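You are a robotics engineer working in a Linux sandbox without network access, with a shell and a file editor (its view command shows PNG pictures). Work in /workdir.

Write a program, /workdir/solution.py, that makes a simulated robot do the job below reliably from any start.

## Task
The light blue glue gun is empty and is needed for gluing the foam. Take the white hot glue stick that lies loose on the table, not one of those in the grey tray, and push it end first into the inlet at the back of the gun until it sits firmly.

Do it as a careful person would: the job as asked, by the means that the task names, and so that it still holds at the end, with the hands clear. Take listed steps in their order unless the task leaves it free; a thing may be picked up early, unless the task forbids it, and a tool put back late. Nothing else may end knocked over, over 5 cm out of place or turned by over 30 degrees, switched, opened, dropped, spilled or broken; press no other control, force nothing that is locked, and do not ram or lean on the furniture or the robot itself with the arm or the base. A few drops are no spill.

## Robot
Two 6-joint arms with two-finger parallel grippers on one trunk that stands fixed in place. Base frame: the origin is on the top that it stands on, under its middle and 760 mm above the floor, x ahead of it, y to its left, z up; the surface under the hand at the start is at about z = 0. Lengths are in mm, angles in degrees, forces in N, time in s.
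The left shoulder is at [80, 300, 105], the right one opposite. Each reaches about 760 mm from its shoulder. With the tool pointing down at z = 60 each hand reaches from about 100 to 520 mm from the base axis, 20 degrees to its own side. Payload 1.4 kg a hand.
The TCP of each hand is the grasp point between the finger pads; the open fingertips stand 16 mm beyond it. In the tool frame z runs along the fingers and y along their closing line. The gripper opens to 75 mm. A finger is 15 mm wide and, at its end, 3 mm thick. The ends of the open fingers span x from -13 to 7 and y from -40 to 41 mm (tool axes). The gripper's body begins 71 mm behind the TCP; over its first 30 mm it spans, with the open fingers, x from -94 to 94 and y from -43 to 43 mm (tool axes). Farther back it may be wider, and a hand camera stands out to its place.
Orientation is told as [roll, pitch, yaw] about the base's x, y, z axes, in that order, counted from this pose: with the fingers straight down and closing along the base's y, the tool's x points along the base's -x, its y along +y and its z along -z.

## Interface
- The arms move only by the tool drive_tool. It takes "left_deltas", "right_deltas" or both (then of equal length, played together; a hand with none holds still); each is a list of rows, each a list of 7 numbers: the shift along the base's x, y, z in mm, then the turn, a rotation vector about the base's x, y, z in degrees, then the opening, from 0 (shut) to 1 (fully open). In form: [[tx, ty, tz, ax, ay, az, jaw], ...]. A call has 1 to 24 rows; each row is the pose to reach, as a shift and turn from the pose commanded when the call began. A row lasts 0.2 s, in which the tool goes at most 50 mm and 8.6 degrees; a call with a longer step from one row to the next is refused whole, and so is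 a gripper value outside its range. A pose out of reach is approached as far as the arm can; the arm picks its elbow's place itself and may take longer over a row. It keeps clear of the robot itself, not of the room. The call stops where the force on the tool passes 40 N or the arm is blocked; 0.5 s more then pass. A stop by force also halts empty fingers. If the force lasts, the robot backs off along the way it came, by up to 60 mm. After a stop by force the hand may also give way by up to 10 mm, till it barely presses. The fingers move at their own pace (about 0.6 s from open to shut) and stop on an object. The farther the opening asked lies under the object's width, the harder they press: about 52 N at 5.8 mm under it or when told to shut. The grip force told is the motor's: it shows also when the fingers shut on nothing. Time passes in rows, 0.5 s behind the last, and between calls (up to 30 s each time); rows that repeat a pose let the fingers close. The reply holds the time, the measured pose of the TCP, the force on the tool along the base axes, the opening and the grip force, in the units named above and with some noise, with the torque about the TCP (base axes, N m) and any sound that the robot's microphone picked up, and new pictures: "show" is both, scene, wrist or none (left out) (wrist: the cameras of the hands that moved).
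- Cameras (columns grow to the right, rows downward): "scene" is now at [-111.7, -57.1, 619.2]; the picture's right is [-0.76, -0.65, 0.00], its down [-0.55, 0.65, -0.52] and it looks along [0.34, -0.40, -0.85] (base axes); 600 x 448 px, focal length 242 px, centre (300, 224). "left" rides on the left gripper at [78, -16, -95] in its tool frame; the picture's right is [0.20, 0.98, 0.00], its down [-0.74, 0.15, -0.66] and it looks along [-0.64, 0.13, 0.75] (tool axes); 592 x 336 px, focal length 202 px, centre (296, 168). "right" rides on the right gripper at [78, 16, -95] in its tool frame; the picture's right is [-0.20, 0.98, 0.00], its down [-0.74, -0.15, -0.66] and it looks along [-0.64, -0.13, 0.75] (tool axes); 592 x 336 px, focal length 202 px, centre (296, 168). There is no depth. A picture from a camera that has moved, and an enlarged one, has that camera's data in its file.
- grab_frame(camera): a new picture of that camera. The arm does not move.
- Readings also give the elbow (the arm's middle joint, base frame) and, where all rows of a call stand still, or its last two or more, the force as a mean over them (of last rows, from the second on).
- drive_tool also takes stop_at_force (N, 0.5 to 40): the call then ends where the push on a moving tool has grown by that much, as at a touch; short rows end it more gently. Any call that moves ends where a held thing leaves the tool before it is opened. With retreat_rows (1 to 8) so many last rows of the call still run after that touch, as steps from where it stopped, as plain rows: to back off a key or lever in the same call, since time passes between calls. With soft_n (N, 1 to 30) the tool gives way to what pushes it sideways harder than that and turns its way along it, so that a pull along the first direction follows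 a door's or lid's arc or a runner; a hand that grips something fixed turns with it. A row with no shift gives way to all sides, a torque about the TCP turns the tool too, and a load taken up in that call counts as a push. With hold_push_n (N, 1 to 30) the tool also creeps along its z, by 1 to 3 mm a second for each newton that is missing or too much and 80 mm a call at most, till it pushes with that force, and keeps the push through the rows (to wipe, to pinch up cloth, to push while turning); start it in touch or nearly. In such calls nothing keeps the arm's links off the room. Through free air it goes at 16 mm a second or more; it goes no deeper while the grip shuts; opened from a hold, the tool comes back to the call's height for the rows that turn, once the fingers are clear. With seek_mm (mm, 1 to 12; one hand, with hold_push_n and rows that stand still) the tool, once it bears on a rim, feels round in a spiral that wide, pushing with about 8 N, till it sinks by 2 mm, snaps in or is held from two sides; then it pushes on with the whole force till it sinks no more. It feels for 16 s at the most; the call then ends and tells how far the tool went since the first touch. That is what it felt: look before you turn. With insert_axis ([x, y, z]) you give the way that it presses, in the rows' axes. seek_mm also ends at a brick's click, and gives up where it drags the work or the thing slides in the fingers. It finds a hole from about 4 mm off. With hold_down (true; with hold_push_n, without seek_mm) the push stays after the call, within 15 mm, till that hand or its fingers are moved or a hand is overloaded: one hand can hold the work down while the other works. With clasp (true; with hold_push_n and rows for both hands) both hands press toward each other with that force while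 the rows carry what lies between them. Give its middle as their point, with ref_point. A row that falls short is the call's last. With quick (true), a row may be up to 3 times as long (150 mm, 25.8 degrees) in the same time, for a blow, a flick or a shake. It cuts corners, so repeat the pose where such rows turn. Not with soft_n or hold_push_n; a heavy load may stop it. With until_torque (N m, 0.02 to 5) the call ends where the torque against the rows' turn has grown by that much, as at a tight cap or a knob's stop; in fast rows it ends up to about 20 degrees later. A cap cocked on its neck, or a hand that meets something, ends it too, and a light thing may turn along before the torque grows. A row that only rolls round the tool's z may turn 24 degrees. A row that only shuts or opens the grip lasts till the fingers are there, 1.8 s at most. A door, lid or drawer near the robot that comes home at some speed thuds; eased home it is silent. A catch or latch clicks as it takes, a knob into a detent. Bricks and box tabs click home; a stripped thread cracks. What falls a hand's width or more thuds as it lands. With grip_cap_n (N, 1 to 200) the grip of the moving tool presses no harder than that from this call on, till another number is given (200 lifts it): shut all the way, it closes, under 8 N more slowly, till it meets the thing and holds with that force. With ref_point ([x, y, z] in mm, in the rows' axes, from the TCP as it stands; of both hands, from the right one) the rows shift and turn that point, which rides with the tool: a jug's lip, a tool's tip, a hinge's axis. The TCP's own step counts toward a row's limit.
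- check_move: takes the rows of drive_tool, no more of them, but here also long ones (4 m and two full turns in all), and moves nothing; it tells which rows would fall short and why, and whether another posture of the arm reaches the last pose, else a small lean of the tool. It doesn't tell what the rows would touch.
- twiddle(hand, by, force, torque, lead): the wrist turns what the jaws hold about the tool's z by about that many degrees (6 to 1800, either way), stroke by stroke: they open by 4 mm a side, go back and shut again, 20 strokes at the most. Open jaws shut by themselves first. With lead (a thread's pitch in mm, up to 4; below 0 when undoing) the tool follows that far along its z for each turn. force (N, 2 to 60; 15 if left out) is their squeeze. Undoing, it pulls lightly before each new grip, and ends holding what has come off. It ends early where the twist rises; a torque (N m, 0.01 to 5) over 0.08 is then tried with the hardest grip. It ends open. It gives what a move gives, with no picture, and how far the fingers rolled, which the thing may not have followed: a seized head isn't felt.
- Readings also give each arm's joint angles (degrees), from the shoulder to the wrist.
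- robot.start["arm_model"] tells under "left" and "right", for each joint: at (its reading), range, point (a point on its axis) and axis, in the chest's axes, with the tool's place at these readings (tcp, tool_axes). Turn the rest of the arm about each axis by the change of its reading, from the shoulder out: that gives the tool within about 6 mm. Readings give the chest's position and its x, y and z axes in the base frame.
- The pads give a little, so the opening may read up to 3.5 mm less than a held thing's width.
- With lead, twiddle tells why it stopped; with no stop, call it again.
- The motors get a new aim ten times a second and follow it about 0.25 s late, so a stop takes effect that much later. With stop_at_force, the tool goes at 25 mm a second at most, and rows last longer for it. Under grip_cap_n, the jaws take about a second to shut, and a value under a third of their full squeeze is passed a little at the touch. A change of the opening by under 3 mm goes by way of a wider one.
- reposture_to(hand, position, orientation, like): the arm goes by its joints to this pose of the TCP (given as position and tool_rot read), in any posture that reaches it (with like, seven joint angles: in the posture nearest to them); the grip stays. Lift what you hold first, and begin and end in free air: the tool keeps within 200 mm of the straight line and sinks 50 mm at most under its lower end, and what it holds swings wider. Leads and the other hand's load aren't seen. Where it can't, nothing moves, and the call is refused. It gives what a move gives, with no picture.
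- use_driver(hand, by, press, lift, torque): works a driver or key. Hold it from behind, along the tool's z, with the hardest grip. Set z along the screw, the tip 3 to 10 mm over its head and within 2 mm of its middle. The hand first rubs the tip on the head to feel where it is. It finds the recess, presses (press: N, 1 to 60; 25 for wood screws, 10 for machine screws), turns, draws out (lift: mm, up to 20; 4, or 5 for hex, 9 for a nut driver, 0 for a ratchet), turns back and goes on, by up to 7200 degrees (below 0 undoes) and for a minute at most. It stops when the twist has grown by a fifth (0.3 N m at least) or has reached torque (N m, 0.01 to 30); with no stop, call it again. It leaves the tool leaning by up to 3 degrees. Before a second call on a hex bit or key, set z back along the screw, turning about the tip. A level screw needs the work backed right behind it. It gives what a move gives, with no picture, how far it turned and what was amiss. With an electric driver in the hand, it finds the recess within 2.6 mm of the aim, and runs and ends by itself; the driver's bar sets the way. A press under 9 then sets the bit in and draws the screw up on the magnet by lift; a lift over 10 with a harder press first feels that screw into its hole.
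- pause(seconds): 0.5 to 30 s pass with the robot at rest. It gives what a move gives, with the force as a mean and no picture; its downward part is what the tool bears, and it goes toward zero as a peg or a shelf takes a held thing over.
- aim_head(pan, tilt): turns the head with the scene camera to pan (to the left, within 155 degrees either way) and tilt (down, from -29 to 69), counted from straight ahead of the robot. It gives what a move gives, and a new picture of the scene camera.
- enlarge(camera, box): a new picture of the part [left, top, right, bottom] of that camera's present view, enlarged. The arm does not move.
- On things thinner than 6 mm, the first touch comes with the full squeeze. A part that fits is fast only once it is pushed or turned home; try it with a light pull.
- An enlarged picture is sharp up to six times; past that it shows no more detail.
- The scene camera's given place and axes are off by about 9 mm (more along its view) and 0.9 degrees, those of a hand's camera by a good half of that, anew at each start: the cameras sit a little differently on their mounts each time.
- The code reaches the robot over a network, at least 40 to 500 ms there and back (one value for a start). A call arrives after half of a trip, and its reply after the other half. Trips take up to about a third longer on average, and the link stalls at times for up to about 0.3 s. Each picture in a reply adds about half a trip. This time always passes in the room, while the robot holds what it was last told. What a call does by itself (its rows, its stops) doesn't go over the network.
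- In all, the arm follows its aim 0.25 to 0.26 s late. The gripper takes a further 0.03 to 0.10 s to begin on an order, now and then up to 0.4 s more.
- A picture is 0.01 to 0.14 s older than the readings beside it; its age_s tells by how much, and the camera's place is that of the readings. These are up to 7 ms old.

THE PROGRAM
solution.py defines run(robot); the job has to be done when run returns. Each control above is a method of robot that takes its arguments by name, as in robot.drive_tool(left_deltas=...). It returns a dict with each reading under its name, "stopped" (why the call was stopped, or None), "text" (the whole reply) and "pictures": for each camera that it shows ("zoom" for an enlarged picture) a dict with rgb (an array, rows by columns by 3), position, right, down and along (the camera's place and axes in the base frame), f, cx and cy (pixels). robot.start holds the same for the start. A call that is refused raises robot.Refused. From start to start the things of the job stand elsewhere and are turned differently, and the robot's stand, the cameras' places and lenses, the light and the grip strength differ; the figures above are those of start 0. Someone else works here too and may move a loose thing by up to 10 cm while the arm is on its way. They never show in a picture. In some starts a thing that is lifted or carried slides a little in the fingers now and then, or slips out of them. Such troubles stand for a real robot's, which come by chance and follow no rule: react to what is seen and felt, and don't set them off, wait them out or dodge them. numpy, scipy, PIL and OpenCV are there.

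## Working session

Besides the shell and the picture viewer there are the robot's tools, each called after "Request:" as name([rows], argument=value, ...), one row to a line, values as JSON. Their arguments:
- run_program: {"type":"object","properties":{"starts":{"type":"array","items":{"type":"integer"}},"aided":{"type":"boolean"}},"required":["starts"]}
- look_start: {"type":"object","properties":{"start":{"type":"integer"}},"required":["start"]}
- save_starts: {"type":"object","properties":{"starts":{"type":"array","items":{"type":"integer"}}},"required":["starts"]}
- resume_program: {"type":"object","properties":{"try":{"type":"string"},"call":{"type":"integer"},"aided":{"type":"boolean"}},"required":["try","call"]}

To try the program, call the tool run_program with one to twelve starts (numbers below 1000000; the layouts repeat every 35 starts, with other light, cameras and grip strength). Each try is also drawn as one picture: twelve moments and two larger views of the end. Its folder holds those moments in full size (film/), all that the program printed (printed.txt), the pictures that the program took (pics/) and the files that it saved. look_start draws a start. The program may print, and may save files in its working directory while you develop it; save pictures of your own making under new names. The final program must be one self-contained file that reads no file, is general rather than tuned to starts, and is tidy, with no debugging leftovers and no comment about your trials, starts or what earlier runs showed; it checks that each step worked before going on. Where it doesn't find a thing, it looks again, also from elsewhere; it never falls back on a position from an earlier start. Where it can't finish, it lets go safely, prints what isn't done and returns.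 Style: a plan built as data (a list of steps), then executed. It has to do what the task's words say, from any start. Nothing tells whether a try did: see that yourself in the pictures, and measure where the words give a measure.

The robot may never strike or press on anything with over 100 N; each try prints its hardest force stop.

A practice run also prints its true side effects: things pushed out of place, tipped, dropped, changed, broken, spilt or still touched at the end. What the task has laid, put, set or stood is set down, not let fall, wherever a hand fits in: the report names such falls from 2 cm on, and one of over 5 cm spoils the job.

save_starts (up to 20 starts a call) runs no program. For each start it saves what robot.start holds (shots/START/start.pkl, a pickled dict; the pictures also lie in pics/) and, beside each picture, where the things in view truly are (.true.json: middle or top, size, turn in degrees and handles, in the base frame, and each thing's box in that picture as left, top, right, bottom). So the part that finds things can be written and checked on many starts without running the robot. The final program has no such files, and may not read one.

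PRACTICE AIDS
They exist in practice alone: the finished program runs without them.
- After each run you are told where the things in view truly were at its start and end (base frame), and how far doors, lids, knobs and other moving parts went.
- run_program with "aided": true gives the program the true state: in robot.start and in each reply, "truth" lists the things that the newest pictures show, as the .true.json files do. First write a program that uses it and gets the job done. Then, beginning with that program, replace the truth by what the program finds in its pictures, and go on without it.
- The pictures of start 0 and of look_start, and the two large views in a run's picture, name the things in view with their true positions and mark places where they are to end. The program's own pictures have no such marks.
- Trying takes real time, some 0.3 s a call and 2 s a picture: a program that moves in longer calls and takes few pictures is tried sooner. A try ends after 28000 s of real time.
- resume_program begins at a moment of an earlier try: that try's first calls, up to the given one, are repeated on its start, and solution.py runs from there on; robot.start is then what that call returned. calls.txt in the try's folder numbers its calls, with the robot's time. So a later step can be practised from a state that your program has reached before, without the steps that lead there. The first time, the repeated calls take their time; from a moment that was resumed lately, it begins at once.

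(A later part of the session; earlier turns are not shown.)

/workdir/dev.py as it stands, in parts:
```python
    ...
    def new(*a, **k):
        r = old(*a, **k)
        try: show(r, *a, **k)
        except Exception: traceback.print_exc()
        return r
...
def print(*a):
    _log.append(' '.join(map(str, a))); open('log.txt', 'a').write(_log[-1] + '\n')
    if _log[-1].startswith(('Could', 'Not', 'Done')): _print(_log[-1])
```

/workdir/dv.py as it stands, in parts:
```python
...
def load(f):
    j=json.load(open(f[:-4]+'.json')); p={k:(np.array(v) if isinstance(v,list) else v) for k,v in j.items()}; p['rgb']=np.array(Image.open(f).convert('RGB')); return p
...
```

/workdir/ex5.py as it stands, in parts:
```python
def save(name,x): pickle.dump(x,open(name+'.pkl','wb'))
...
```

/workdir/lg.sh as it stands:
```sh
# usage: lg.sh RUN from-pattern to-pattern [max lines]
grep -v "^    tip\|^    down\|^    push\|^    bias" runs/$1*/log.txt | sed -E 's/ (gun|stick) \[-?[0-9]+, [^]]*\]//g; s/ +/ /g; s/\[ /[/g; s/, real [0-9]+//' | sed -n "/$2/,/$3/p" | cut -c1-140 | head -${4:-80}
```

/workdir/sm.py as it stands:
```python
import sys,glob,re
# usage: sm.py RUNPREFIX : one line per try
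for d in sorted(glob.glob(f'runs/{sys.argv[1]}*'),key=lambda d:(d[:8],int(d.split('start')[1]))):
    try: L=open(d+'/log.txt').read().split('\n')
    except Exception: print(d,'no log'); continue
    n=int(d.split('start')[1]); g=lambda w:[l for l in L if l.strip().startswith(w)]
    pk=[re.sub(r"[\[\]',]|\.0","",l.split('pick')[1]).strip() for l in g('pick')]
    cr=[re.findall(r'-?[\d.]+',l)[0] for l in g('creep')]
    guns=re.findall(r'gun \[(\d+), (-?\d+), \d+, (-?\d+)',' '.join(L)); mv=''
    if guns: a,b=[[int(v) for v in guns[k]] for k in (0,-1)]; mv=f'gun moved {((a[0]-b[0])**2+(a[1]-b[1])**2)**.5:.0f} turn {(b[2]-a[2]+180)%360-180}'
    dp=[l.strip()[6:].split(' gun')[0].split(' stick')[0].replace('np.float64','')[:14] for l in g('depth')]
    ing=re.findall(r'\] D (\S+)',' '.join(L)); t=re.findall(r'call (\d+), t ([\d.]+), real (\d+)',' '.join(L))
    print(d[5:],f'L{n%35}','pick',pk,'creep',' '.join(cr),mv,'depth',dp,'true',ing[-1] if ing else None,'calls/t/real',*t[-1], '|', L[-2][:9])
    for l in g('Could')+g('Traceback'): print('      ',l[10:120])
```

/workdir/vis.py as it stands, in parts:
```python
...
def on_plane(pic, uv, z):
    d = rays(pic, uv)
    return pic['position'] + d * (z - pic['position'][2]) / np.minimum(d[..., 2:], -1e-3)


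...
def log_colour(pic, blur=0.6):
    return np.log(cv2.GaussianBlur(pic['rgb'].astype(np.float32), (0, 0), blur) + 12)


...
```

Request:
run_program(starts=[71,73,77,78,80,81,82,83,85,86,87,88], aided=true)

```text
start 71: the program ran to its end; ended at 232 s after 154 calls; force stops 0; side effects: none; picture: runs/032_start71/film.png
truly, at the start (base frame, mm): hot glue stick middle [108.0, -105.0, 4.0], turned -75.0 degrees; glue gun inlet top [283.0, -183.0, 69.0], turned -91.0 degrees; bamboo board middle [311.0, 284.0, 8.0], turned -97.0 degrees; glue gun plug middle [508.0, -370.0, 45.0], turned -90.0 degrees; glue gun cord middle [296.0, -347.0, 6.0]; long foam slab middle [515.0, 270.0, 11.0], turned -96.0 degrees; glue gun middle [274.0, -200.0, 53.0], turned 62.0 degrees; glue gun trigger middle [278.0, -193.0, 29.0], turned to -0.0 degrees (shut 0.0, open 24.0); card fence middle [250.0, 300.0, 16.0], turned -126.0 degrees; pen cap middle [490.0, -167.0, 10.0], turned 179.0 degrees; felt pen middle [251.0, 237.0, 21.0], turned -37.0 degrees; foam crumb middle [458.0, 152.0, 3.0], turned -75.0 degrees; pen cap middle [520.0, -171.0, 10.0], turned 180.0 degrees; craft chick middle [531.0, 436.0, 38.0], turned -104.0 degrees; socket switch middle [587.0, -370.0, 38.0], turned to -11.0 degrees (shut -11.0, open 11.0); pen cap middle [550.0, -167.0, 10.0], turned -180.0 degrees
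truly, at the end (base frame, mm): hot glue stick middle [266.0, -219.0, 97.0], turned -177.0 degrees; glue gun inlet top [283.0, -182.0, 69.0], turned -89.0 degrees; glue gun middle [275.0, -198.0, 53.0], turned 64.0 degrees; glue gun trigger middle [279.0, -191.0, 29.0], turned to -0.0 degrees (shut 0.0, open 24.0); card fence middle [250.0, 300.0, 16.0], turned -126.0 degrees; glue gun cord middle [297.0, -346.0, 6.0]; felt pen middle [251.0, 237.0, 21.0], turned -37.0 degrees; bamboo board middle [311.0, 284.0, 8.0], turned -97.0 degrees; pen cap middle [204.0, 174.0, 22.0], turned -37.0 degrees; wire stand middle [303.0, -142.0, 9.0], turned to -0.0 degrees (shut 0.0, open 125.0)
truly, parts that move: glue gun trigger turns from 0 (shut) to 24 (open) degrees: -0 at the start, -0 to -0 on the way, -0 at the end; socket switch turns from -11 (shut) to 11 (open) degrees: -11 at the start, -11 to -11 on the way, -11 at the end; wire stand turns from 0 (shut) to 125 (open) degrees: -0 at the start, -0 to 0.1 on the way, -0 at the end
Could not check that it sits firmly: it is not seen at its full depth.
Done: the stick sits firmly in the gun.

start 73: the program ran to its end; ended at 345 s after 251 calls; force stops 0; side effects: none; picture: runs/032_start73/film.png
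truly, at the start (base frame, mm): glue gun inlet top [358.0, -104.0, 70.0], turned -71.0 degrees; glue gun cord middle [355.0, -288.0, 6.0]; bamboo board middle [361.0, 334.0, 8.0], turned -97.0 degrees; felt pen middle [301.0, 287.0, 21.0], turned -37.0 degrees; card fence middle [300.0, 350.0, 16.0], turned -126.0 degrees; glue gun plug middle [558.0, -320.0, 45.0], turned -90.0 degrees; foam crumb middle [508.0, 202.0, 3.0], turned -75.0 degrees; glue gun middle [355.0, -122.0, 54.0], turned 82.0 degrees; pen cap middle [254.0, 224.0, 22.0], turned -37.0 degrees; long foam slab middle [565.0, 320.0, 11.0], turned -96.0 degrees; glue gun trigger middle [357.0, -115.0, 30.0], turned to -0.0 degrees (shut 0.0, open 24.0); card offcut middle [438.0, 95.0, 0.0], turned -70.0 degrees; small foam block middle [538.0, 135.0, 11.0], turned -81.0 degrees; card offcut middle [410.0, 86.0, 0.0], turned 0.0 degrees; pen cap middle [540.0, -117.0, 10.0], turned 179.0 degrees; socket switch middle [637.0, -320.0, 38.0], turned to -11.0 degrees (shut -11.0, open 11.0)
truly, at the end (base frame, mm): hot glue stick middle [349.0, -138.0, 97.0], turned 107.0 degrees; glue gun inlet top [357.0, -97.0, 69.0], turned -72.0 degrees; felt pen middle [301.0, 287.0, 21.0], turned -37.0 degrees; pen cap middle [254.0, 224.0, 22.0], turned -37.0 degrees; card fence middle [300.0, 350.0, 16.0], turned -126.0 degrees; glue gun middle [354.0, -116.0, 53.0], turned 81.0 degrees; glue gun cord middle [355.0, -287.0, 6.0]; bamboo board middle [361.0, 334.0, 8.0], turned -97.0 degrees
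truly, parts that move: glue gun trigger turns from 0 (shut) to 24 (open) degrees: -0 at the start, -0 to -0 on the way, -0 at the end; socket switch turns from -11 (shut) to 11 (open) degrees: -11 at the start, -11 to -11 on the way, -11 at the end; wire stand turns from 0 (shut) to 125 (open) degrees: -0 at the start, -0 to 0.1 on the way, -0 at the end
Could not feed it in: the stick did not enter the inlet.
Done: the stick sits firmly in the gun.

start 77: the program ran to its end; ended at 315 s after 160 calls; force stops 0; side effects: none; picture: runs/032_start77/film.png
truly, at the start (base frame, mm): glue gun inlet top [234.0, -147.0, 69.0], turned -80.0 degrees; bamboo board middle [311.0, 284.0, 8.0], turned -97.0 degrees; long foam slab middle [515.0, 270.0, 11.0], turned -96.0 degrees; glue gun plug middle [508.0, -370.0, 45.0], turned -90.0 degrees; glue gun cord middle [298.0, -346.0, 6.0]; card fence middle [250.0, 300.0, 16.0], turned -126.0 degrees; felt pen middle [251.0, 237.0, 21.0], turned -37.0 degrees; foam crumb middle [458.0, 152.0, 3.0], turned -75.0 degrees; pen cap middle [490.0, -167.0, 10.0], turned 179.0 degrees; pen cap middle [520.0, -171.0, 10.0], turned 180.0 degrees; socket switch middle [587.0, -370.0, 38.0], turned to -11.0 degrees (shut -11.0, open 11.0); glue gun middle [228.0, -165.0, 53.0], turned 73.0 degrees; pen cap middle [550.0, -167.0, 10.0], turned -180.0 degrees; wiggle eye middle [607.0, 276.0, 6.0], turned -90.0 degrees; foam wing middle [610.0, 346.0, 5.0], turned -110.0 degrees; foam wing middle [617.0, 311.0, 5.0], turned 75.0 degrees
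truly, at the end (base frame, mm): hot glue stick middle [48.0, -104.0, 4.0], turned 100.0 degrees; glue gun inlet top [234.0, -147.0, 69.0], turned -80.0 degrees; card fence middle [250.0, 300.0, 16.0], turned -126.0 degrees; felt pen middle [251.0, 237.0, 21.0], turned -37.0 degrees; bamboo board middle [311.0, 284.0, 8.0], turned -97.0 degrees; pen cap middle [204.0, 174.0, 22.0], turned -37.0 degrees; glue gun middle [228.0, -165.0, 53.0], turned 73.0 degrees; glue gun trigger middle [231.0, -157.0, 29.0], turned to -0.0 degrees (shut 0.0, open 24.0); glue gun cord middle [298.0, -346.0, 6.0]
truly, parts that move: socket switch turns from -11 (shut) to 11 (open) degrees: -11 at the start, -11 to -11 on the way, -11 at the end; glue gun trigger turns from 0 (shut) to 24 (open) degrees: -0 at the start, -0 to -0 on the way, -0 at the end; wire stand turns from 0 (shut) to 125 (open) degrees: -0 at the start, -0 to -0 on the way, -0 at the end
Could not pick the stick up: the left arm found no free way.
Could not pick the stick up: the left arm found no free way.
Could not pick the stick up: the left hand fell short.
Could not pick the stick up: the left arm found no free way.
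Could not pick the stick up: the left arm found no free way.
Could not pick the stick up: the left arm found no free way.
Could not pick the stick up: the left arm found no free way.
Could not pick the stick up: the left hand fell short.
Could not pick the stick up: the left arm found no free way.
Could not pick the stick up: the left hand fell short.
Could not pick the stick up: the left arm found no free way.
Could not pick the stick up: the left arm found no free way.
Not done: the stick is not in the gun.

start 78: the program ran to its end; ended at 177 s after 127 calls; force stops 0; side effects: none; picture: runs/032_start78/film.png
truly, at the start (base frame, mm): hot glue stick middle [464.0, -226.0, 4.0], turned -96.0 degrees; glue gun inlet top [277.0, -165.0, 71.0], turned 89.0 degrees; bamboo board middle [361.0, 334.0, 8.0], turned -97.0 degrees; glue gun cord middle [367.0, -251.0, 6.0]; felt pen middle [301.0, 287.0, 21.0], turned -37.0 degrees; card fence middle [300.0, 350.0, 16.0], turned -126.0 degrees; pen cap middle [254.0, 224.0, 22.0], turned -37.0 degrees; glue gun plug middle [558.0, -320.0, 45.0], turned -90.0 degrees; long foam slab middle [565.0, 320.0, 11.0], turned -96.0 degrees; glue gun middle [286.0, -149.0, 55.0], turned -113.0 degrees; glue gun trigger middle [284.0, -157.0, 31.0], turned to -0.0 degrees (shut 0.0, open 24.0); card offcut middle [438.0, 95.0, 0.0], turned -70.0 degrees; small foam block middle [538.0, 135.0, 11.0], turned -81.0 degrees; card offcut middle [410.0, 86.0, 0.0], turned 0.0 degrees; card offcut middle [466.0, 86.0, 0.0], turned 70.0 degrees; pen cap middle [540.0, -117.0, 10.0], turned 179.0 degrees
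truly, at the end (base frame, mm): hot glue stick middle [288.0, -127.0, 99.0], turned 147.0 degrees; glue gun inlet top [272.0, -165.0, 70.0], turned 89.0 degrees; felt pen middle [301.0, 287.0, 21.0], turned -37.0 degrees; pen cap middle [254.0, 224.0, 22.0], turned -37.0 degrees; card fence middle [300.0, 350.0, 16.0], turned -126.0 degrees; bamboo board middle [361.0, 334.0, 8.0], turned -97.0 degrees; glue gun middle [281.0, -148.0, 55.0], turned -114.0 degrees; glue gun trigger middle [279.0, -157.0, 31.0], turned to -0.0 degrees (shut 0.0, open 24.0); wire stand middle [257.0, -208.0, 11.0], turned to -0.0 degrees (shut 0.0, open 125.0)
truly, parts that move: glue gun trigger turns from 0 (shut) to 24 (open) degrees: -0 at the start, -0 to -0 on the way, -0 at the end; wire stand turns from 0 (shut) to 125 (open) degrees: -0 at the start, -0 to -0 on the way, -0 at the end; socket switch turns from -11 (shut) to 11 (open) degrees: -11 at the start, -11 to -11 on the way, -11 at the end
Done: the stick sits firmly in the gun.

start 80: the program ran to its end; ended at 192 s after 138 calls; force stops 0; side effects: none; picture: runs/032_start80/film.png
truly, at the start (base frame, mm): hot glue stick middle [477.0, -243.0, 4.0], turned -79.0 degrees; glue gun inlet top [298.0, -174.0, 71.0], turned 92.0 degrees; bamboo board middle [361.0, 284.0, 8.0], turned -97.0 degrees; glue gun cord middle [373.0, -282.0, 6.0]; card fence middle [300.0, 300.0, 16.0], turned -126.0 degrees; felt pen middle [301.0, 237.0, 21.0], turned -37.0 degrees; glue gun middle [306.0, -157.0, 55.0], turned -116.0 degrees; glue gun trigger middle [302.0, -165.0, 31.0], turned to -0.0 degrees (shut 0.0, open 24.0); glue gun plug middle [558.0, -370.0, 45.0], turned -90.0 degrees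; long foam slab middle [565.0, 270.0, 11.0], turned -96.0 degrees; pen cap middle [254.0, 174.0, 22.0], turned -37.0 degrees; foam crumb middle [508.0, 152.0, 3.0], turned -75.0 degrees; pen cap middle [540.0, -167.0, 10.0], turned 179.0 degrees; pen cap middle [570.0, -171.0, 10.0], turned 180.0 degrees; hot glue stick middle [430.0, -85.0, 7.0], turned -5.0 degrees; hot glue stick middle [446.0, -87.0, 7.0], turned -4.0 degrees
truly, at the end (base frame, mm): hot glue stick middle [317.0, -139.0, 98.0], turned -32.0 degrees; glue gun inlet top [299.0, -176.0, 71.0], turned 92.0 degrees; glue gun middle [307.0, -160.0, 55.0], turned -116.0 degrees; glue gun trigger middle [303.0, -168.0, 31.0], turned to -0.0 degrees (shut 0.0, open 24.0); wire stand middle [278.0, -218.0, 12.0], turned to -0.0 degrees (shut 0.0, open 125.0); card fence middle [300.0, 300.0, 16.0], turned -126.0 degrees; felt pen middle [301.0, 237.0, 21.0], turned -37.0 degrees; glue gun cord middle [374.0, -283.0, 7.0]; pen cap middle [254.0, 174.0, 22.0], turned -37.0 degrees; bamboo board middle [361.0, 284.0, 8.0], turned -97.0 degrees
truly, parts that move: glue gun trigger turns from 0 (shut) to 24 (open) degrees: -0 at the start, -0 to -0 on the way, -0 at the end; wire stand turns from 0 (shut) to 125 (open) degrees: -0 at the start, -0 to -0 on the way, -0 at the end; socket switch turns from -11 (shut) to 11 (open) degrees: -11 at the start, -11 to -11 on the way, -11 at the end
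Done: the stick sits firmly in the gun.

start 81: the program ran to its end; ended at 169 s after 131 calls; force stops 1, the hardest at 40 N; side effects: none; picture: runs/032_start81/film.png
truly, at the start (base frame, mm): hot glue stick middle [278.0, -444.0, 4.0], turned -39.0 degrees; glue gun inlet top [274.0, -253.0, 70.0], turned 23.0 degrees; bamboo board middle [311.0, 284.0, 8.0], turned -97.0 degrees; long foam slab middle [515.0, 270.0, 11.0], turned -96.0 degrees; card fence middle [250.0, 300.0, 16.0], turned -126.0 degrees; felt pen middle [251.0, 237.0, 21.0], turned -37.0 degrees; foam crumb middle [458.0, 152.0, 3.0], turned -75.0 degrees; craft chick middle [531.0, 436.0, 38.0], turned -104.0 degrees; foam wing middle [610.0, 346.0, 5.0], turned -110.0 degrees; foam crumb middle [560.0, 150.0, 3.0], turned 25.0 degrees; foam wing middle [617.0, 311.0, 5.0], turned 75.0 degrees; pen cap middle [204.0, 174.0, 22.0], turned -37.0 degrees; small foam block middle [488.0, 85.0, 11.0], turned -81.0 degrees; foam egg middle [502.0, 515.0, 27.0], turned -160.0 degrees; foam flower middle [623.0, 235.0, 5.0], turned -90.0 degrees; foam wing middle [644.0, 304.0, 5.0], turned 115.0 degrees
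truly, at the end (base frame, mm): hot glue stick middle [314.0, -257.0, 100.0], turned -83.0 degrees; glue gun inlet top [274.0, -254.0, 70.0], turned 23.0 degrees; glue gun middle [293.0, -255.0, 55.0], turned 176.0 degrees; glue gun trigger middle [286.0, -255.0, 31.0], turned to -0.0 degrees (shut 0.0, open 24.0); card fence middle [250.0, 300.0, 16.0], turned -126.0 degrees; felt pen middle [251.0, 237.0, 21.0], turned -37.0 degrees; bamboo board middle [311.0, 284.0, 8.0], turned -97.0 degrees; wire stand middle [231.0, -251.0, 9.0], turned to -0.0 degrees (shut 0.0, open 125.0); glue gun cord middle [325.0, -335.0, 7.0]; pen cap middle [204.0, 174.0, 22.0], turned -37.0 degrees
truly, parts that move: wire stand turns from 0 (shut) to 125 (open) degrees: -0 at the start, -0 to -0 on the way, -0 at the end; glue gun trigger turns from 0 (shut) to 24 (open) degrees: -0 at the start, -0 to -0 on the way, -0 at the end; socket switch turns from -11 (shut) to 11 (open) degrees: -11 at the start, -11 to -11 on the way, -11 at the end
Done: the stick sits firmly in the gun.

start 82: the program ran to its end; ended at 191 s after 130 calls; force stops 0; side effects: none; picture: runs/032_start82/film.png
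truly, at the start (base frame, mm): glue gun inlet top [305.0, -107.0, 69.0], turned -97.0 degrees; bamboo board middle [361.0, 334.0, 8.0], turned -97.0 degrees; glue gun cord middle [348.0, -295.0, 6.0]; felt pen middle [301.0, 287.0, 21.0], turned -37.0 degrees; card fence middle [300.0, 350.0, 16.0], turned -126.0 degrees; glue gun plug middle [558.0, -320.0, 45.0], turned -90.0 degrees; foam crumb middle [508.0, 202.0, 3.0], turned -75.0 degrees; pen cap middle [254.0, 224.0, 22.0], turned -37.0 degrees; long foam slab middle [565.0, 320.0, 11.0], turned -96.0 degrees; glue gun middle [294.0, -122.0, 53.0], turned 55.0 degrees; glue gun trigger middle [299.0, -115.0, 29.0], turned to -0.0 degrees (shut 0.0, open 24.0); card offcut middle [438.0, 95.0, 0.0], turned -70.0 degrees; small foam block middle [538.0, 135.0, 11.0], turned -81.0 degrees; card offcut middle [410.0, 86.0, 0.0], turned 0.0 degrees; pen cap middle [540.0, -117.0, 10.0], turned 179.0 degrees; socket switch middle [637.0, -320.0, 38.0], turned to -11.0 degrees (shut -11.0, open 11.0)
truly, at the end (base frame, mm): hot glue stick middle [282.0, -140.0, 98.0], turned 114.0 degrees; glue gun inlet top [304.0, -106.0, 69.0], turned -97.0 degrees; glue gun middle [294.0, -121.0, 53.0], turned 56.0 degrees; felt pen middle [301.0, 287.0, 21.0], turned -37.0 degrees; glue gun cord middle [348.0, -295.0, 6.0]; pen cap middle [254.0, 224.0, 22.0], turned -37.0 degrees; card fence middle [300.0, 350.0, 16.0], turned -126.0 degrees; glue gun trigger middle [298.0, -114.0, 29.0], turned to -0.0 degrees (shut 0.0, open 24.0)
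truly, parts that move: glue gun trigger turns from 0 (shut) to 24 (open) degrees: -0 at the start, -0 to -0 on the way, -0 at the end; socket switch turns from -11 (shut) to 11 (open) degrees: -11 at the start, -11 to -11 on the way, -11 at the end; wire stand turns from 0 (shut) to 125 (open) degrees: -0 at the start, -0 to -0 on the way, -0 at the end
Done: the stick sits firmly in the gun.

start 83: the program ran to its end; ended at 213 s after 140 calls; force stops 0; side effects: none; picture: runs/032_start83/film.png
truly, at the start (base frame, mm): glue gun inlet top [300.0, -208.0, 69.0], turned -143.0 degrees; bamboo board middle [361.0, 284.0, 8.0], turned -97.0 degrees; glue gun cord middle [345.0, -340.0, 6.0]; card fence middle [300.0, 300.0, 16.0], turned -126.0 degrees; felt pen middle [301.0, 237.0, 21.0], turned -37.0 degrees; wire stand middle [344.0, -200.0, 9.0], turned to -0.0 degrees (shut 0.0, open 125.0); glue gun middle [282.0, -211.0, 53.0], turned 10.0 degrees; glue gun plug middle [558.0, -370.0, 45.0], turned -90.0 degrees; long foam slab middle [565.0, 270.0, 11.0], turned -96.0 degrees; foam crumb middle [545.0, 398.0, 3.0], turned -25.0 degrees; pen cap middle [254.0, 174.0, 22.0], turned -37.0 degrees; foam crumb middle [508.0, 152.0, 3.0], turned -75.0 degrees; pen cap middle [540.0, -167.0, 10.0], turned 179.0 degrees; pen cap middle [570.0, -171.0, 10.0], turned 180.0 degrees; hot glue stick middle [430.0, -85.0, 7.0], turned -5.0 degrees; hot glue stick middle [446.0, -87.0, 7.0], turned -4.0 degrees
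truly, at the end (base frame, mm): hot glue stick middle [264.0, -213.0, 98.0], turned 110.0 degrees; glue gun inlet top [304.0, -205.0, 69.0], turned -142.0 degrees; glue gun middle [286.0, -209.0, 53.0], turned 11.0 degrees; card fence middle [300.0, 300.0, 16.0], turned -126.0 degrees; felt pen middle [301.0, 237.0, 21.0], turned -37.0 degrees; pen cap middle [254.0, 174.0, 22.0], turned -37.0 degrees; glue gun trigger middle [294.0, -207.0, 29.0], turned to -0.0 degrees (shut 0.0, open 24.0); bamboo board middle [361.0, 284.0, 8.0], turned -97.0 degrees; glue gun cord middle [347.0, -340.0, 6.0]; wire stand middle [348.0, -197.0, 9.0], turned to -0.0 degrees (shut 0.0, open 125.0)
truly, parts that move: wire stand turns from 0 (shut) to 125 (open) degrees: -0 at the start, -0 to -0 on the way, -0 at the end; glue gun trigger turns from 0 (shut) to 24 (open) degrees: -0 at the start, -0 to -0 on the way, -0 at the end; socket switch turns from -11 (shut) to 11 (open) degrees: -11 at the start, -11 to -11 on the way, -11 at the end
Done: the stick sits firmly in the gun.

start 85: the program ran to its end; ended at 242 s after 223 calls; force stops 0; side effects: none; picture: runs/032_start85/film.png
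truly, at the start (base frame, mm): hot glue stick middle [526.0, -242.0, 4.0], turned 16.0 degrees; glue gun inlet top [335.0, -244.0, 71.0], turned 114.0 degrees; glue gun middle [336.0, -225.0, 55.0], turned -94.0 degrees; bamboo board middle [361.0, 284.0, 8.0], turned -97.0 degrees; glue gun cord middle [356.0, -304.0, 7.0]; glue gun trigger middle [336.0, -234.0, 31.0], turned to -0.0 degrees (shut 0.0, open 24.0); wire stand middle [332.0, -290.0, 12.0], turned to -0.0 degrees (shut 0.0, open 125.0); card fence middle [300.0, 300.0, 16.0], turned -126.0 degrees; felt pen middle [301.0, 237.0, 21.0], turned -37.0 degrees; glue gun plug middle [558.0, -370.0, 45.0], turned -90.0 degrees; long foam slab middle [565.0, 270.0, 11.0], turned -96.0 degrees; foam crumb middle [545.0, 398.0, 3.0], turned -25.0 degrees; pen cap middle [254.0, 174.0, 22.0], turned -37.0 degrees; foam crumb middle [508.0, 152.0, 3.0], turned -75.0 degrees; pen cap middle [540.0, -167.0, 10.0], turned 179.0 degrees; pen cap middle [570.0, -171.0, 10.0], turned 180.0 degrees
truly, at the end (base frame, mm): hot glue stick middle [340.0, -212.0, 99.0], turned 176.0 degrees; glue gun inlet top [335.0, -253.0, 71.0], turned 111.0 degrees; glue gun middle [337.0, -235.0, 55.0], turned -97.0 degrees; glue gun trigger middle [336.0, -244.0, 31.0], turned to -0.0 degrees (shut 0.0, open 24.0); card fence middle [300.0, 300.0, 16.0], turned -126.0 degrees; felt pen middle [301.0, 237.0, 21.0], turned -37.0 degrees; wire stand middle [329.0, -299.0, 12.0], turned to -0.0 degrees (shut 0.0, open 125.0); pen cap middle [254.0, 174.0, 22.0], turned -37.0 degrees; glue gun cord middle [356.0, -306.0, 7.0]; bamboo board middle [361.0, 284.0, 8.0], turned -97.0 degrees
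truly, parts that move: glue gun trigger turns from 0 (shut) to 24 (open) degrees: -0 at the start, -0 to -0 on the way, -0 at the end; wire stand turns from 0 (shut) to 125 (open) degrees: -0 at the start, -0 to -0 on the way, -0 at the end; socket switch turns from -11 (shut) to 11 (open) degrees: -11 at the start, -11 to -11 on the way, -11 at the end
Done: the stick sits firmly in the gun.

start 86: the program ran to its end; ended at 185 s after 145 calls; force stops 0; side effects: none; picture: runs/032_start86/film.png
truly, at the start (base frame, mm): glue gun inlet top [315.0, -240.0, 69.0], turned -90.0 degrees; glue gun middle [307.0, -257.0, 53.0], turned 63.0 degrees; glue gun trigger middle [311.0, -250.0, 29.0], turned to -0.0 degrees (shut 0.0, open 24.0); bamboo board middle [361.0, 234.0, 8.0], turned -97.0 degrees; card fence middle [300.0, 250.0, 16.0], turned -126.0 degrees; wire stand middle [336.0, -201.0, 9.0], turned to -0.0 degrees (shut 0.0, open 125.0); glue gun cord middle [345.0, -401.0, 6.0]; felt pen middle [301.0, 187.0, 21.0], turned -37.0 degrees; pen cap middle [540.0, -217.0, 10.0], turned 179.0 degrees; foam crumb middle [545.0, 348.0, 3.0], turned -25.0 degrees; hot glue stick middle [430.0, -135.0, 7.0], turned -5.0 degrees; hot glue stick middle [446.0, -137.0, 7.0], turned -4.0 degrees; glue stick tray middle [455.0, -135.0, 8.0], turned -94.0 degrees; hot glue stick middle [462.0, -135.0, 7.0], turned -3.0 degrees; hot glue stick middle [478.0, -137.0, 7.0], turned -5.0 degrees; long foam slab middle [565.0, 220.0, 11.0], turned -96.0 degrees
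truly, at the end (base frame, mm): hot glue stick middle [303.0, -278.0, 97.0], turned 179.0 degrees; glue gun inlet top [323.0, -242.0, 69.0], turned -91.0 degrees; glue gun middle [315.0, -258.0, 53.0], turned 61.0 degrees; glue gun trigger middle [318.0, -251.0, 29.0], turned to -0.0 degrees (shut 0.0, open 24.0); card fence middle [300.0, 250.0, 16.0], turned -126.0 degrees; wire stand middle [345.0, -203.0, 9.0], turned to -0.0 degrees (shut 0.0, open 125.0); glue gun cord middle [346.0, -400.0, 6.0]; felt pen middle [301.0, 187.0, 21.0], turned -37.0 degrees; bamboo board middle [361.0, 234.0, 8.0], turned -97.0 degrees; ruler middle [212.0, -140.0, 1.0], turned -87.0 degrees; pen cap middle [254.0, 124.0, 22.0], turned -37.0 degrees
truly, parts that move: glue gun trigger turns from 0 (shut) to 24 (open) degrees: -0 at the start, -0 to -0 on the way, -0 at the end; wire stand turns from 0 (shut) to 125 (open) degrees: -0 at the start, -0 to -0 on the way, -0 at the end
Done: the stick sits firmly in the gun.

start 87: the program ran to its end; ended at 433 s after 217 calls; force stops 0; side effects: none; picture: runs/032_start87/film.png
truly, at the start (base frame, mm): glue gun inlet top [346.0, -156.0, 69.0], turned -100.0 degrees; bamboo board middle [361.0, 284.0, 8.0], turned -97.0 degrees; glue gun cord middle [348.0, -342.0, 6.0]; card fence middle [300.0, 300.0, 16.0], turned -126.0 degrees; glue gun middle [335.0, -171.0, 53.0], turned 53.0 degrees; felt pen middle [301.0, 237.0, 21.0], turned -37.0 degrees; glue gun trigger middle [340.0, -165.0, 29.0], turned to -0.0 degrees (shut 0.0, open 24.0); glue gun plug middle [558.0, -370.0, 45.0], turned -90.0 degrees; long foam slab middle [565.0, 270.0, 11.0], turned -96.0 degrees; wire stand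 middle [373.0, -121.0, 9.0], turned to -0.0 degrees (shut 0.0, open 125.0); foam crumb middle [545.0, 398.0, 3.0], turned -25.0 degrees; foam crumb middle [508.0, 152.0, 3.0], turned -75.0 degrees; pen cap middle [254.0, 174.0, 22.0], turned -37.0 degrees; pen cap middle [540.0, -167.0, 10.0], turned 179.0 degrees; pen cap middle [570.0, -171.0, 10.0], turned 180.0 degrees; hot glue stick middle [430.0, -85.0, 7.0], turned -5.0 degrees
truly, at the end (base frame, mm): glue gun inlet top [346.0, -156.0, 69.0], turned -100.0 degrees; card fence middle [300.0, 300.0, 16.0], turned -126.0 degrees; felt pen middle [301.0, 237.0, 21.0], turned -37.0 degrees; glue gun middle [335.0, -171.0, 53.0], turned 53.0 degrees; pen cap middle [254.0, 174.0, 22.0], turned -37.0 degrees; bamboo board middle [361.0, 284.0, 8.0], turned -97.0 degrees; glue gun trigger middle [340.0, -165.0, 29.0], turned to -0.0 degrees (shut 0.0, open 24.0); glue gun cord middle [348.0, -342.0, 6.0]
truly, parts that move: glue gun trigger turns from 0 (shut) to 24 (open) degrees: -0 at the start, -0 to -0 on the way, -0 at the end; wire stand turns from 0 (shut) to 125 (open) degrees: -0 at the start, -0 to -0 on the way, -0 at the end
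Could not bring the stick behind the inlet: the gun is not where it was.
Could not bring the stick behind the inlet: the gun is not where it was.
Could not bring the stick behind the inlet: the gun is not where it was.
Could not bring the stick behind the inlet: it has to be taken anew.
Could not bring the stick behind the inlet: the gun is not where it was.
Could not bring the stick behind the inlet: the gun is not where it was.
Could not bring the stick behind the inlet: the gun is not where it was.
Could not bring the stick behind the inlet: it has to be taken anew.
Could not bring the stick behind the inlet: the gun is not where it was.
Could not bring the stick behind the inlet: the gun is not where it was.
Could not bring the stick behind the inlet: the gun is not where it was.
Could not bring the stick behind the inlet: it has to be taken anew.
Not done: the stick is not in the gun.

start 88: the program ran to its end; ended at 245 s after 158 calls; force stops 0; side effects: none; picture: runs/032_start88/film.png
truly, at the start (base frame, mm): glue gun inlet top [298.0, -179.0, 69.0], turned -89.0 degrees; bamboo board middle [361.0, 284.0, 8.0], turned -97.0 degrees; card fence middle [300.0, 300.0, 16.0], turned -126.0 degrees; glue gun cord middle [346.0, -351.0, 6.0]; felt pen middle [301.0, 237.0, 21.0], turned -37.0 degrees; glue gun middle [290.0, -196.0, 53.0], turned 64.0 degrees; glue gun trigger middle [293.0, -188.0, 29.0], turned to -0.0 degrees (shut 0.0, open 24.0); long foam slab middle [565.0, 270.0, 11.0], turned -96.0 degrees; glue gun plug middle [558.0, -370.0, 45.0], turned -90.0 degrees; foam crumb middle [508.0, 152.0, 3.0], turned -75.0 degrees; pen cap middle [254.0, 174.0, 22.0], turned -37.0 degrees; pen cap middle [540.0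, -167.0, 10.0], turned 179.0 degrees; pen cap middle [570.0, -171.0, 10.0], turned 180.0 degrees; craft chick middle [581.0, 436.0, 38.0], turned -104.0 degrees; hot glue stick middle [430.0, -85.0, 7.0], turned -5.0 degrees; hot glue stick middle [446.0, -87.0, 7.0], turned -4.0 degrees
truly, at the end (base frame, mm): hot glue stick middle [285.0, -217.0, 97.0], turned 124.0 degrees; glue gun inlet top [302.0, -179.0, 69.0], turned -88.0 degrees; glue gun middle [294.0, -196.0, 53.0], turned 65.0 degrees; card fence middle [300.0, 300.0, 16.0], turned -126.0 degrees; felt pen middle [301.0, 237.0, 21.0], turned -37.0 degrees; pen cap middle [254.0, 174.0, 22.0], turned -37.0 degrees; glue gun trigger middle [298.0, -189.0, 29.0], turned to -0.0 degrees (shut 0.0, open 24.0); bamboo board middle [361.0, 284.0, 8.0], turned -97.0 degrees; glue gun cord middle [347.0, -351.0, 6.0]
truly, parts that move: glue gun trigger turns from 0 (shut) to 24 (open) degrees: -0 at the start, -0 to -0 on the way, -0 at the end; wire stand turns from 0 (shut) to 125 (open) degrees: -0 at the start, -0 to 0.1 on the way, -0 at the end
Could not check that it sits firmly: it is not seen at its full depth.
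Done: the stick sits firmly in the gun.
```

```bash
cd /workdir; python3 sm.py 032 | grep -v "^      " | cut -c1-260 | sed 's/calls\/t\/real//'; sh lg.sh 032_start87 "== pick" "== lay" 50
```

```text
032_start71 L1 pick ['1.6 left 1 0 44 8'] creep 9.8 26.7 gun moved 2 turn 2 depth ['1 40.2', '1 40.3'] true 42.1  153 229.4 366 | Done: the
032_start73 L3 pick ['0.4 left 1 0 48 -8'] creep 2.8 3.6 3.4 3.8 4.3 2.7 9.4 26.6 gun moved 6 turn -1 depth ['1 41.1'] true 41.2  250 341.9 534 | Done: the
032_start77 L7 pick ['1.8 left 1 0 44 16', '2.8 left 1 0 44 16', '3.8 left 1 0 44 16', '4.8 left 1 0 44 16', '5.8 left 1 0 44 16', '6.8 left 1 0 44 16', '7.8 left 1 0 44 16', '8.8 left 1 0 44 16', '9.7 left 1 0 44 24', '10.6 left 1 0 44 16', '11.5 left 1 0 48 
032_start78 L8 pick ['0 right 1 8 48 0'] creep 9.5 27.2 gun moved 5 turn -1 depth ['1 40.6'] true 41.1  126 174.9 311 | Done: the
032_start80 L10 pick ['0 right 1 8 48 0'] creep 10. 26.6 gun moved 3 turn 0 depth ['1 None', '1 41.4'] true 42.3  134 180.3 321 | Done: the
032_start81 L11 pick ['4.6 right 0 0 48 16'] creep 9.6 26.8 gun moved 1 turn -1 depth ['1 42.2'] true 41.4  130 166.2 282 | Done: the
032_start82 L12 pick ['0 left 1 0 48 0'] creep 10.5 26.6 gun moved 1 turn 1 depth ['1 41.7'] true 41.7  129 188.7 295 | Done: the
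032_start83 L13 pick ['0.1 left 1 0 48 0'] creep 9.3 26.5 gun moved 4 turn 1 depth ['1 None', '1 41.5'] true 41.5  134 194.2 329 | Done: the
032_start85 L15 pick ['0.3 right 1 0 48 -8'] creep 6.7 3.2 3.2 3.3 9.5 26.2 gun moved 10 turn -3 depth ['1 40.7'] true 41.6  222 239.4 414 | Done: the
032_start86 L16 pick ['1.8 right 0 22 48 0'] creep 4.1 10.4 26.5 gun moved 8 turn -2 depth ['1 41.4'] true 41.7  144 182.7 281 | Done: the
032_start87 L17 pick ['0.8 left 1 0 48 -8', '2.4 left 1 0 44 8', '3.5 left 1 0 48 -8'] creep  gun moved 0 turn 0 depth [] true -486.1  210 414.1 596 | Not done:
032_start88 L18 pick ['1.7 left 1 0 44 0'] creep 9.5 27.3 gun moved 4 turn 1 depth ['1 40.5', '1 40.5'] true 41.3  157 242.7 396 | Done: the
== pick the stick up (call 11, t 11.4)
 pick [0.8, 'left', 1.0, 0.0, 48.0, -8.0]
 way left [-1. -25. 62. 80. 1. -0.] [-88. 21. 91. 58. 22. 70.] 36
 #3 spot [(1.0, [-11.0, -15.0], 96.0), (0.54, [-6.0, -66.0], 99.0), (0.4, [-12.0, 35.0], 87.0)]
 way left [-87. 21. 91. 57. 22. 70.] [-76. 32. 77. 70. 8. 8.] 11
 #4 sides 1.00 off [6.3 3.8] w 7.3 len 85
 end 0.96 -4.5
 #5 sides 1.00 off [0.5 0.5] w 7.6 len 91
 end 0.97 0.2
 ! 24 ['stopped in row 5 (left hand): the force on the tool changed by as much as was asked; the commanded pose now li']
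 grip left 0 5.6 at [183.8 -37.8 21.3]
 #6 sides 0.85 off [1.3 0.1] w 7.7 len 27
 end 0.79 1.1
 out 49.0
== bring the stick behind the inlet (call 28, t 41.1)
 view -60.0 [('hand', -14, 0.6)]
 way left [-76. 33. 76. 70. 8. 10.] [-79. 21. 87. 37. 50. 15.] 12
 #7 gun share 0.92 shift [-6.5 -5.8 17.5] turn [-4. 1.1 -1.2]
 #8 sides 0.70 off [0.9 0.9] w 7.0 len 28
 out 49.0
 view -60.0 [('hand', -14, 0.6)]
 way left [-79. 21. 86. 38. 50. 14.] [-77. 27. 92. -6. 22. 38.] 13
 way right [-0. -25. 61. 81. -0. 0.] [-4. 17. 90. 74. 33. 52.] 19
 #9 gun share 0.00 shift [0. 0. 0.] turn [0. 0. 0.]
Could not bring the stick behind the inlet: the gun is not where it was.
== clear the view (call 35, t 55.2) in-gun [-39.5 -6. -3.2] D -40.1
 way right [-4. 17. 90. 75. 33. 52.] [0. -25. 62. 80. 0. 0.] 19
 way left [-77. 27. 91. -5. 22. 38.] [0. -25. 62. 80. 0. 0.] 38
== find the glue gun (call 38, t 66.1) in-gun [144.7 332.6 468.1] D -485.3
 standing 0.92 [326.7 -169.2 94. ] 54
 #10 gun share 0.95 shift [5.1 -3.1 -7.2] turn [0.7 -0.2 0.1]
== bring the stick behind the inlet (call 41, t 67.3) in-gun [144.7 332.6 468.1] D -485.3
 view -80.0 [('hand', 21, 0.16)]
 way left [-2. -26. 63. 79. 1. -0.] [-86. 14. 118. -8. 48. 108.] 43
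 #11 gun share 0.94 shift [-7.3 -12.5 12.3] turn [-4.8 1.8 1.5]
 #12 sides 1.00 off [2.1 2.3] w 7.1 len 28
 end 0.67 0.6
 out 49.0
 view -80.0 [('hand', 21, 0.16)]
 way left [-86. 14. 119. -7. 48. 107.] [-82. 31. 101. -33. 41. 43.] 13
 way right [-2. -25. 62. 80. 2. -0.] [22. 11. 82. 80. -3. 77.] 18
 #13 gun share 0.00 shift [0. 0. 0.] turn [0. 0. 0.]
Could not bring the stick behind the inlet: the gun is not where it was.
== clear the view (call 49, t 86.3) in-gun [-32.8 -2.8 0.4] D -33.3
 way right [22. 12. 82. 81. -3. 76.] [0. -25. 62. 80. 0. 0.] 18
 way left [-82. 31. 101. -33. 41. 43.] [0. -25. 62. 80. 0. 0.] 44
== find the glue gun (call 53, t 97.5) in-gun [144.7 332.4 470.5] D -487.2
 standing 0.92 [326.7 -169.2 94. ] 54
 #14 gun share 0.95 shift [5.1 -3.1 -7.3] turn [0.7 -0.3 0.1]
== bring the stick behind the inlet (call 56, t 98.7) in-gun [144.7 332.4 470.5] D -487.2
```

```bash
cd /workdir && grep -E "^    (way|pick|bias)|Could|spot" runs/032_start77/log.txt | sed -E 's/ +/ /g; s/\[ /[/g; s/\. / /g' | cut -c1-130 | head -32
```

```text
 way right [0 25 73 82 0 0.] [0 -25 62 80 0 0.] 17
 way left [-0 24 78 77 -0 -0.] [0 -25 62 80 0 0.] 18
 pick [1.8, 'left', 1.0, 0.0, 44.0, 16.0]
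 way left [-1 -25 62 81 1 -1.] [-73 33 70 67 -28 -30.] 32
 #3 spot [(0.99, [-23.0, -47.0], 87.0), (0.59, [91.0, -7.0], 93.0), (0.51, [-23.0, -7.0], 84.0)]
 bias left [21.6 49.6 0 ] [0 0 3.]
 way left [-73 33 71 67 -28 -30.] [-87 68 14 86 -16 6.] 24
 way left [-81 53 38 78 -21 -10.] [-87 68 14 86 -16 6.] 11
 way left [-81 53 39 77 -21 -10.] [-87 68 14 86 -16 6.] 11
Could not pick the stick up: the left arm found no free way.
 way left [-81 53 39 77 -21 -10.] [0 -25 62 80 0 0.] 39
 pick [2.8, 'left', 1.0, 0.0, 44.0, 16.0]
 way left [1 -25 62 80 -1 1.] [-73 33 71 67 -28 -30.] 33
 #6 spot [(0.95, [-24.0, -48.0], 87.0), (0.55, [91.0, -12.0], 93.0), (0.51, [-23.0, -8.0], 84.0)]
 bias left [21.8 51.2 0 ] [0 0 3.]
 way left [-73 34 70 67 -28 -30.] [-87 68 14 86 -16 6.] 23
 way left [-81 53 38 78 -21 -10.] [-87 68 14 86 -16 6.] 10
 way left [-81 53 39 77 -21 -10.] [-87 68 14 86 -16 6.] 11
Could not pick the stick up: the left arm found no free way.
 way left [-81 53 39 77 -21 -10.] [0 -25 62 80 0 0.] 39
 pick [3.8, 'left', 1.0, 0.0, 44.0, 16.0]
 way left [-1 -24 60 81 1 -0.] [-73 33 70 67 -28 -30.] 32
 #9 spot [(0.95, [-25.0, -26.0], 87.0), (0.56, [90.0, -4.0], 93.0), (0.47, [-26.0, -77.0], 84.0)]
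 bias left [24.6 28.6 0 ] [0 0 3.]
 way left [-73 33 72 66 -28 -30.] [-88 53 42 86 -16 6.] 15
 bias left [33.9 27.4 0 ] [0 0 1.]
Could not pick the stick up: the left hand fell short.
 way left [-88 51 46 84 -16 3.] [0 -25 62 80 0 0.] 40
 pick [4.8, 'left', 1.0, 0.0, 44.0, 16.0]
 way left [2 -24 59 82 -2 1.] [-73 33 70 67 -28 -30.] 33
 #13 spot [(0.97, [-24.0, -48.0], 87.0), (0.56, [91.0, -7.0], 93.0), (0.5, [-23.0, -7.0], 84.0)]
 bias left [21.8 51.1 0 ] [0 0 3.]
```

```bash
cd /workdir && python3 - <<'E'
from PIL import Image
import glob
fs=[glob.glob(f'runs/032_start87/ov{k:03d}*')[0] for k in (9,13)]+[glob.glob(f'runs/032_start77/ov{k:03d}*')[0] for k in (3,9)]
ims=[Image.open(f) for f in fs]
M=Image.new('RGB',(1184,672))
for k,i in enumerate(ims): M.paste(i,((k%2)*592,(k//2)*336))
M.save('my/m.png')
E
```

```text
(no output)
```

View /workdir/my/m.png

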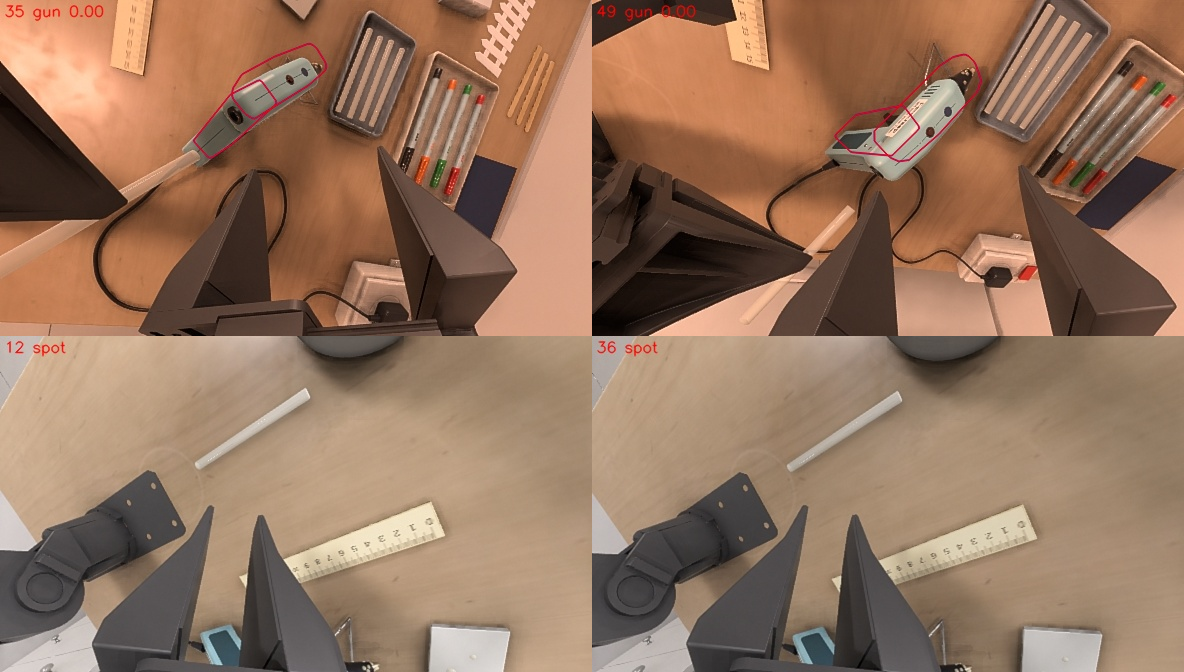

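```bash
cd /workdir && cat > t.py <<'E'
from dv import *
import re
seen={}
for d in glob.glob('shots/*')+glob.glob('runs/*'):
    n=int(re.findall(r'\d+',d)[-1])
    if n not in seen and glob.glob(d+'/pics/*scene.png'): seen[n]=d
rows=[]
for n,d in sorted(seen.items()):
    r=[n]
    for cam in ('scene','left','right'):
        p=load(sorted(glob.glob(d+f'/pics/*{cam}.png'))[0]); c=log_colour(p,1.0)
        g=c[...,1]-c[...,0]; b=c[...,2]-c[...,1]
        h,w=g.shape; uv=np.stack(np.meshgrid(np.arange(w),np.arange(h)),-1)+.5
        at=on_plane(p,uv,0); tab=(at[...,0]>60)&(at[...,0]<620)&(np.abs(at[...,1])<400)&(c[...,0]>np.log(70))
        r+= [np.percentile(g[tab],25),np.percentile(b[tab],25)]
        if cam!='scene':
            fx=(slice(270,320),slice(190,230)) if cam=='left' else (slice(270,320),slice(362,402))
            r+=[np.median(g[fx]),np.median(b[fx]),np.exp(np.median(c[fx][...,1]))]
    rows.append(r)
R=np.array(rows); np.set_printoptions(precision=2,suppress=True,linewidth=200)
print(len(R)); print('n | scene wood g,b | left wood g,b finger g,b,L | right ...')
print(np.percentile(R[:,1:],[0,10,50,90,100],axis=0))
for r in R:
    if r[0] in (87,55,57,77): print(r)
print(np.corrcoef(R[:,[1,3,5,8,10]].T))
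print((R[:,3]-R[:,5]).std(),(R[:,8]-R[:,10]).std())
E
python3 t.py
```

```text
51
n | scene wood g,b | left wood g,b finger g,b,L | right ...
[[ -0.25  -0.28  -0.17  -0.11  -0.18  -0.07  43.32  -0.42  -0.37  -0.3   -0.19  46.44]
 [ -0.21  -0.24  -0.09  -0.09  -0.07  -0.05  54.08  -0.21  -0.25  -0.08  -0.05  56.05]
 [ -0.16  -0.2   -0.05  -0.06  -0.03   0.    60.97  -0.17  -0.2   -0.05  -0.01  67.63]
 [ -0.12  -0.16  -0.01  -0.     0.01   0.04 115.1   -0.13  -0.15  -0.     0.04 163.51]
 [ -0.09  -0.13   0.05   0.05   0.07   0.07 194.11  -0.09  -0.13   0.04   0.06 189.36]]
[55.   -0.09 -0.18 -0.06 -0.06 -0.02  0.01 55.81 -0.13 -0.19 -0.01  0.01 64.21]
[ 77.    -0.14  -0.18  -0.05  -0.03  -0.04   0.01  57.22  -0.16  -0.2   -0.04  -0.01 188.31]
[87.   -0.2  -0.24 -0.12 -0.09 -0.11 -0.06 60.97 -0.42 -0.37 -0.3  -0.19 55.04]
[[1.   0.32 0.37 0.4  0.36]
 [0.32 1.   0.94 0.31 0.26]
 [0.37 0.94 1.   0.36 0.32]
 [0.4  0.31 0.36 1.   0.99]
 [0.36 0.26 0.32 0.99 1.  ]]
0.013733641016156775 0.006649440614579407
```

```bash
cd /workdir && cat > t.py <<'E'
from dv import *
import re
seen={}
for d in glob.glob('shots/*')+glob.glob('runs/*'):
    n=int(re.findall(r'\d+',d)[-1])
    if n not in seen and glob.glob(d+'/pics/*scene.png'): seen[n]=d
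rows=[]
for n,d in sorted(seen.items()):
    r=[n]
    for cam in ('scene','left','right'):
        p=load(sorted(glob.glob(d+f'/pics/*{cam}.png'))[0]); c=np.log(cv2.GaussianBlur(p['rgb'].astype(np.float32),(0,0),1.5)+1)
        g=c[...,1]-c[...,0]; b=c[...,2]-c[...,1]; L=c.mean(2)
        h,w=g.shape; uv=np.stack(np.meshgrid(np.arange(w),np.arange(h)),-1)+.5
        at=on_plane(p,uv,0); tab=(at[...,0]>60)&(at[...,0]<620)&(np.abs(at[...,1])<400)&(c[...,0]>np.log(70))
        lo,hi=np.percentile(L,[3,12]); dk=(L>=lo)&(L<=hi)
        r+= [np.median(g[dk]),np.median(b[dk]),np.percentile(g[tab],25)-np.median(g[dk]),np.percentile(b[tab],25)-np.median(b[dk]),np.exp(hi)]
    rows.append(r)
R=np.array(rows); np.set_printoptions(precision=2,suppress=True,linewidth=200)
print('per cam: dark g,b, wood-dark g,b, L')
print(np.percentile(R[:,1:],[0,10,50,90,100],axis=0))
print(R[R[:,0]==87])
E
python3 t.py
```

```text
per cam: dark g,b, wood-dark g,b, L
[[ -0.16  -0.18  -0.17  -0.26  56.    -0.23  -0.1   -0.05  -0.09  39.18  -0.36  -0.24  -0.16  -0.23  47.76]
 [ -0.1   -0.09  -0.15  -0.23  69.79  -0.09  -0.07  -0.04  -0.08  50.87  -0.1   -0.07  -0.14  -0.22  49.46]
 [ -0.04  -0.01  -0.13  -0.22  87.84  -0.05   0.01  -0.01  -0.04  59.89  -0.06  -0.02  -0.13  -0.21  57.6 ]
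 [  0.01   0.04  -0.11  -0.16 102.5    0.     0.04   0.01  -0.02  67.74  -0.     0.04  -0.12  -0.2   64.91]
 [  0.05   0.09  -0.02  -0.04 110.94   0.07   0.08   0.04   0.    95.11   0.04   0.07  -0.1   -0.18  80.04]]
[[87.   -0.07 -0.04 -0.15 -0.23 64.46 -0.14 -0.08  0.01 -0.02 50.87 -0.36 -0.24 -0.1  -0.18 49.41]]
```

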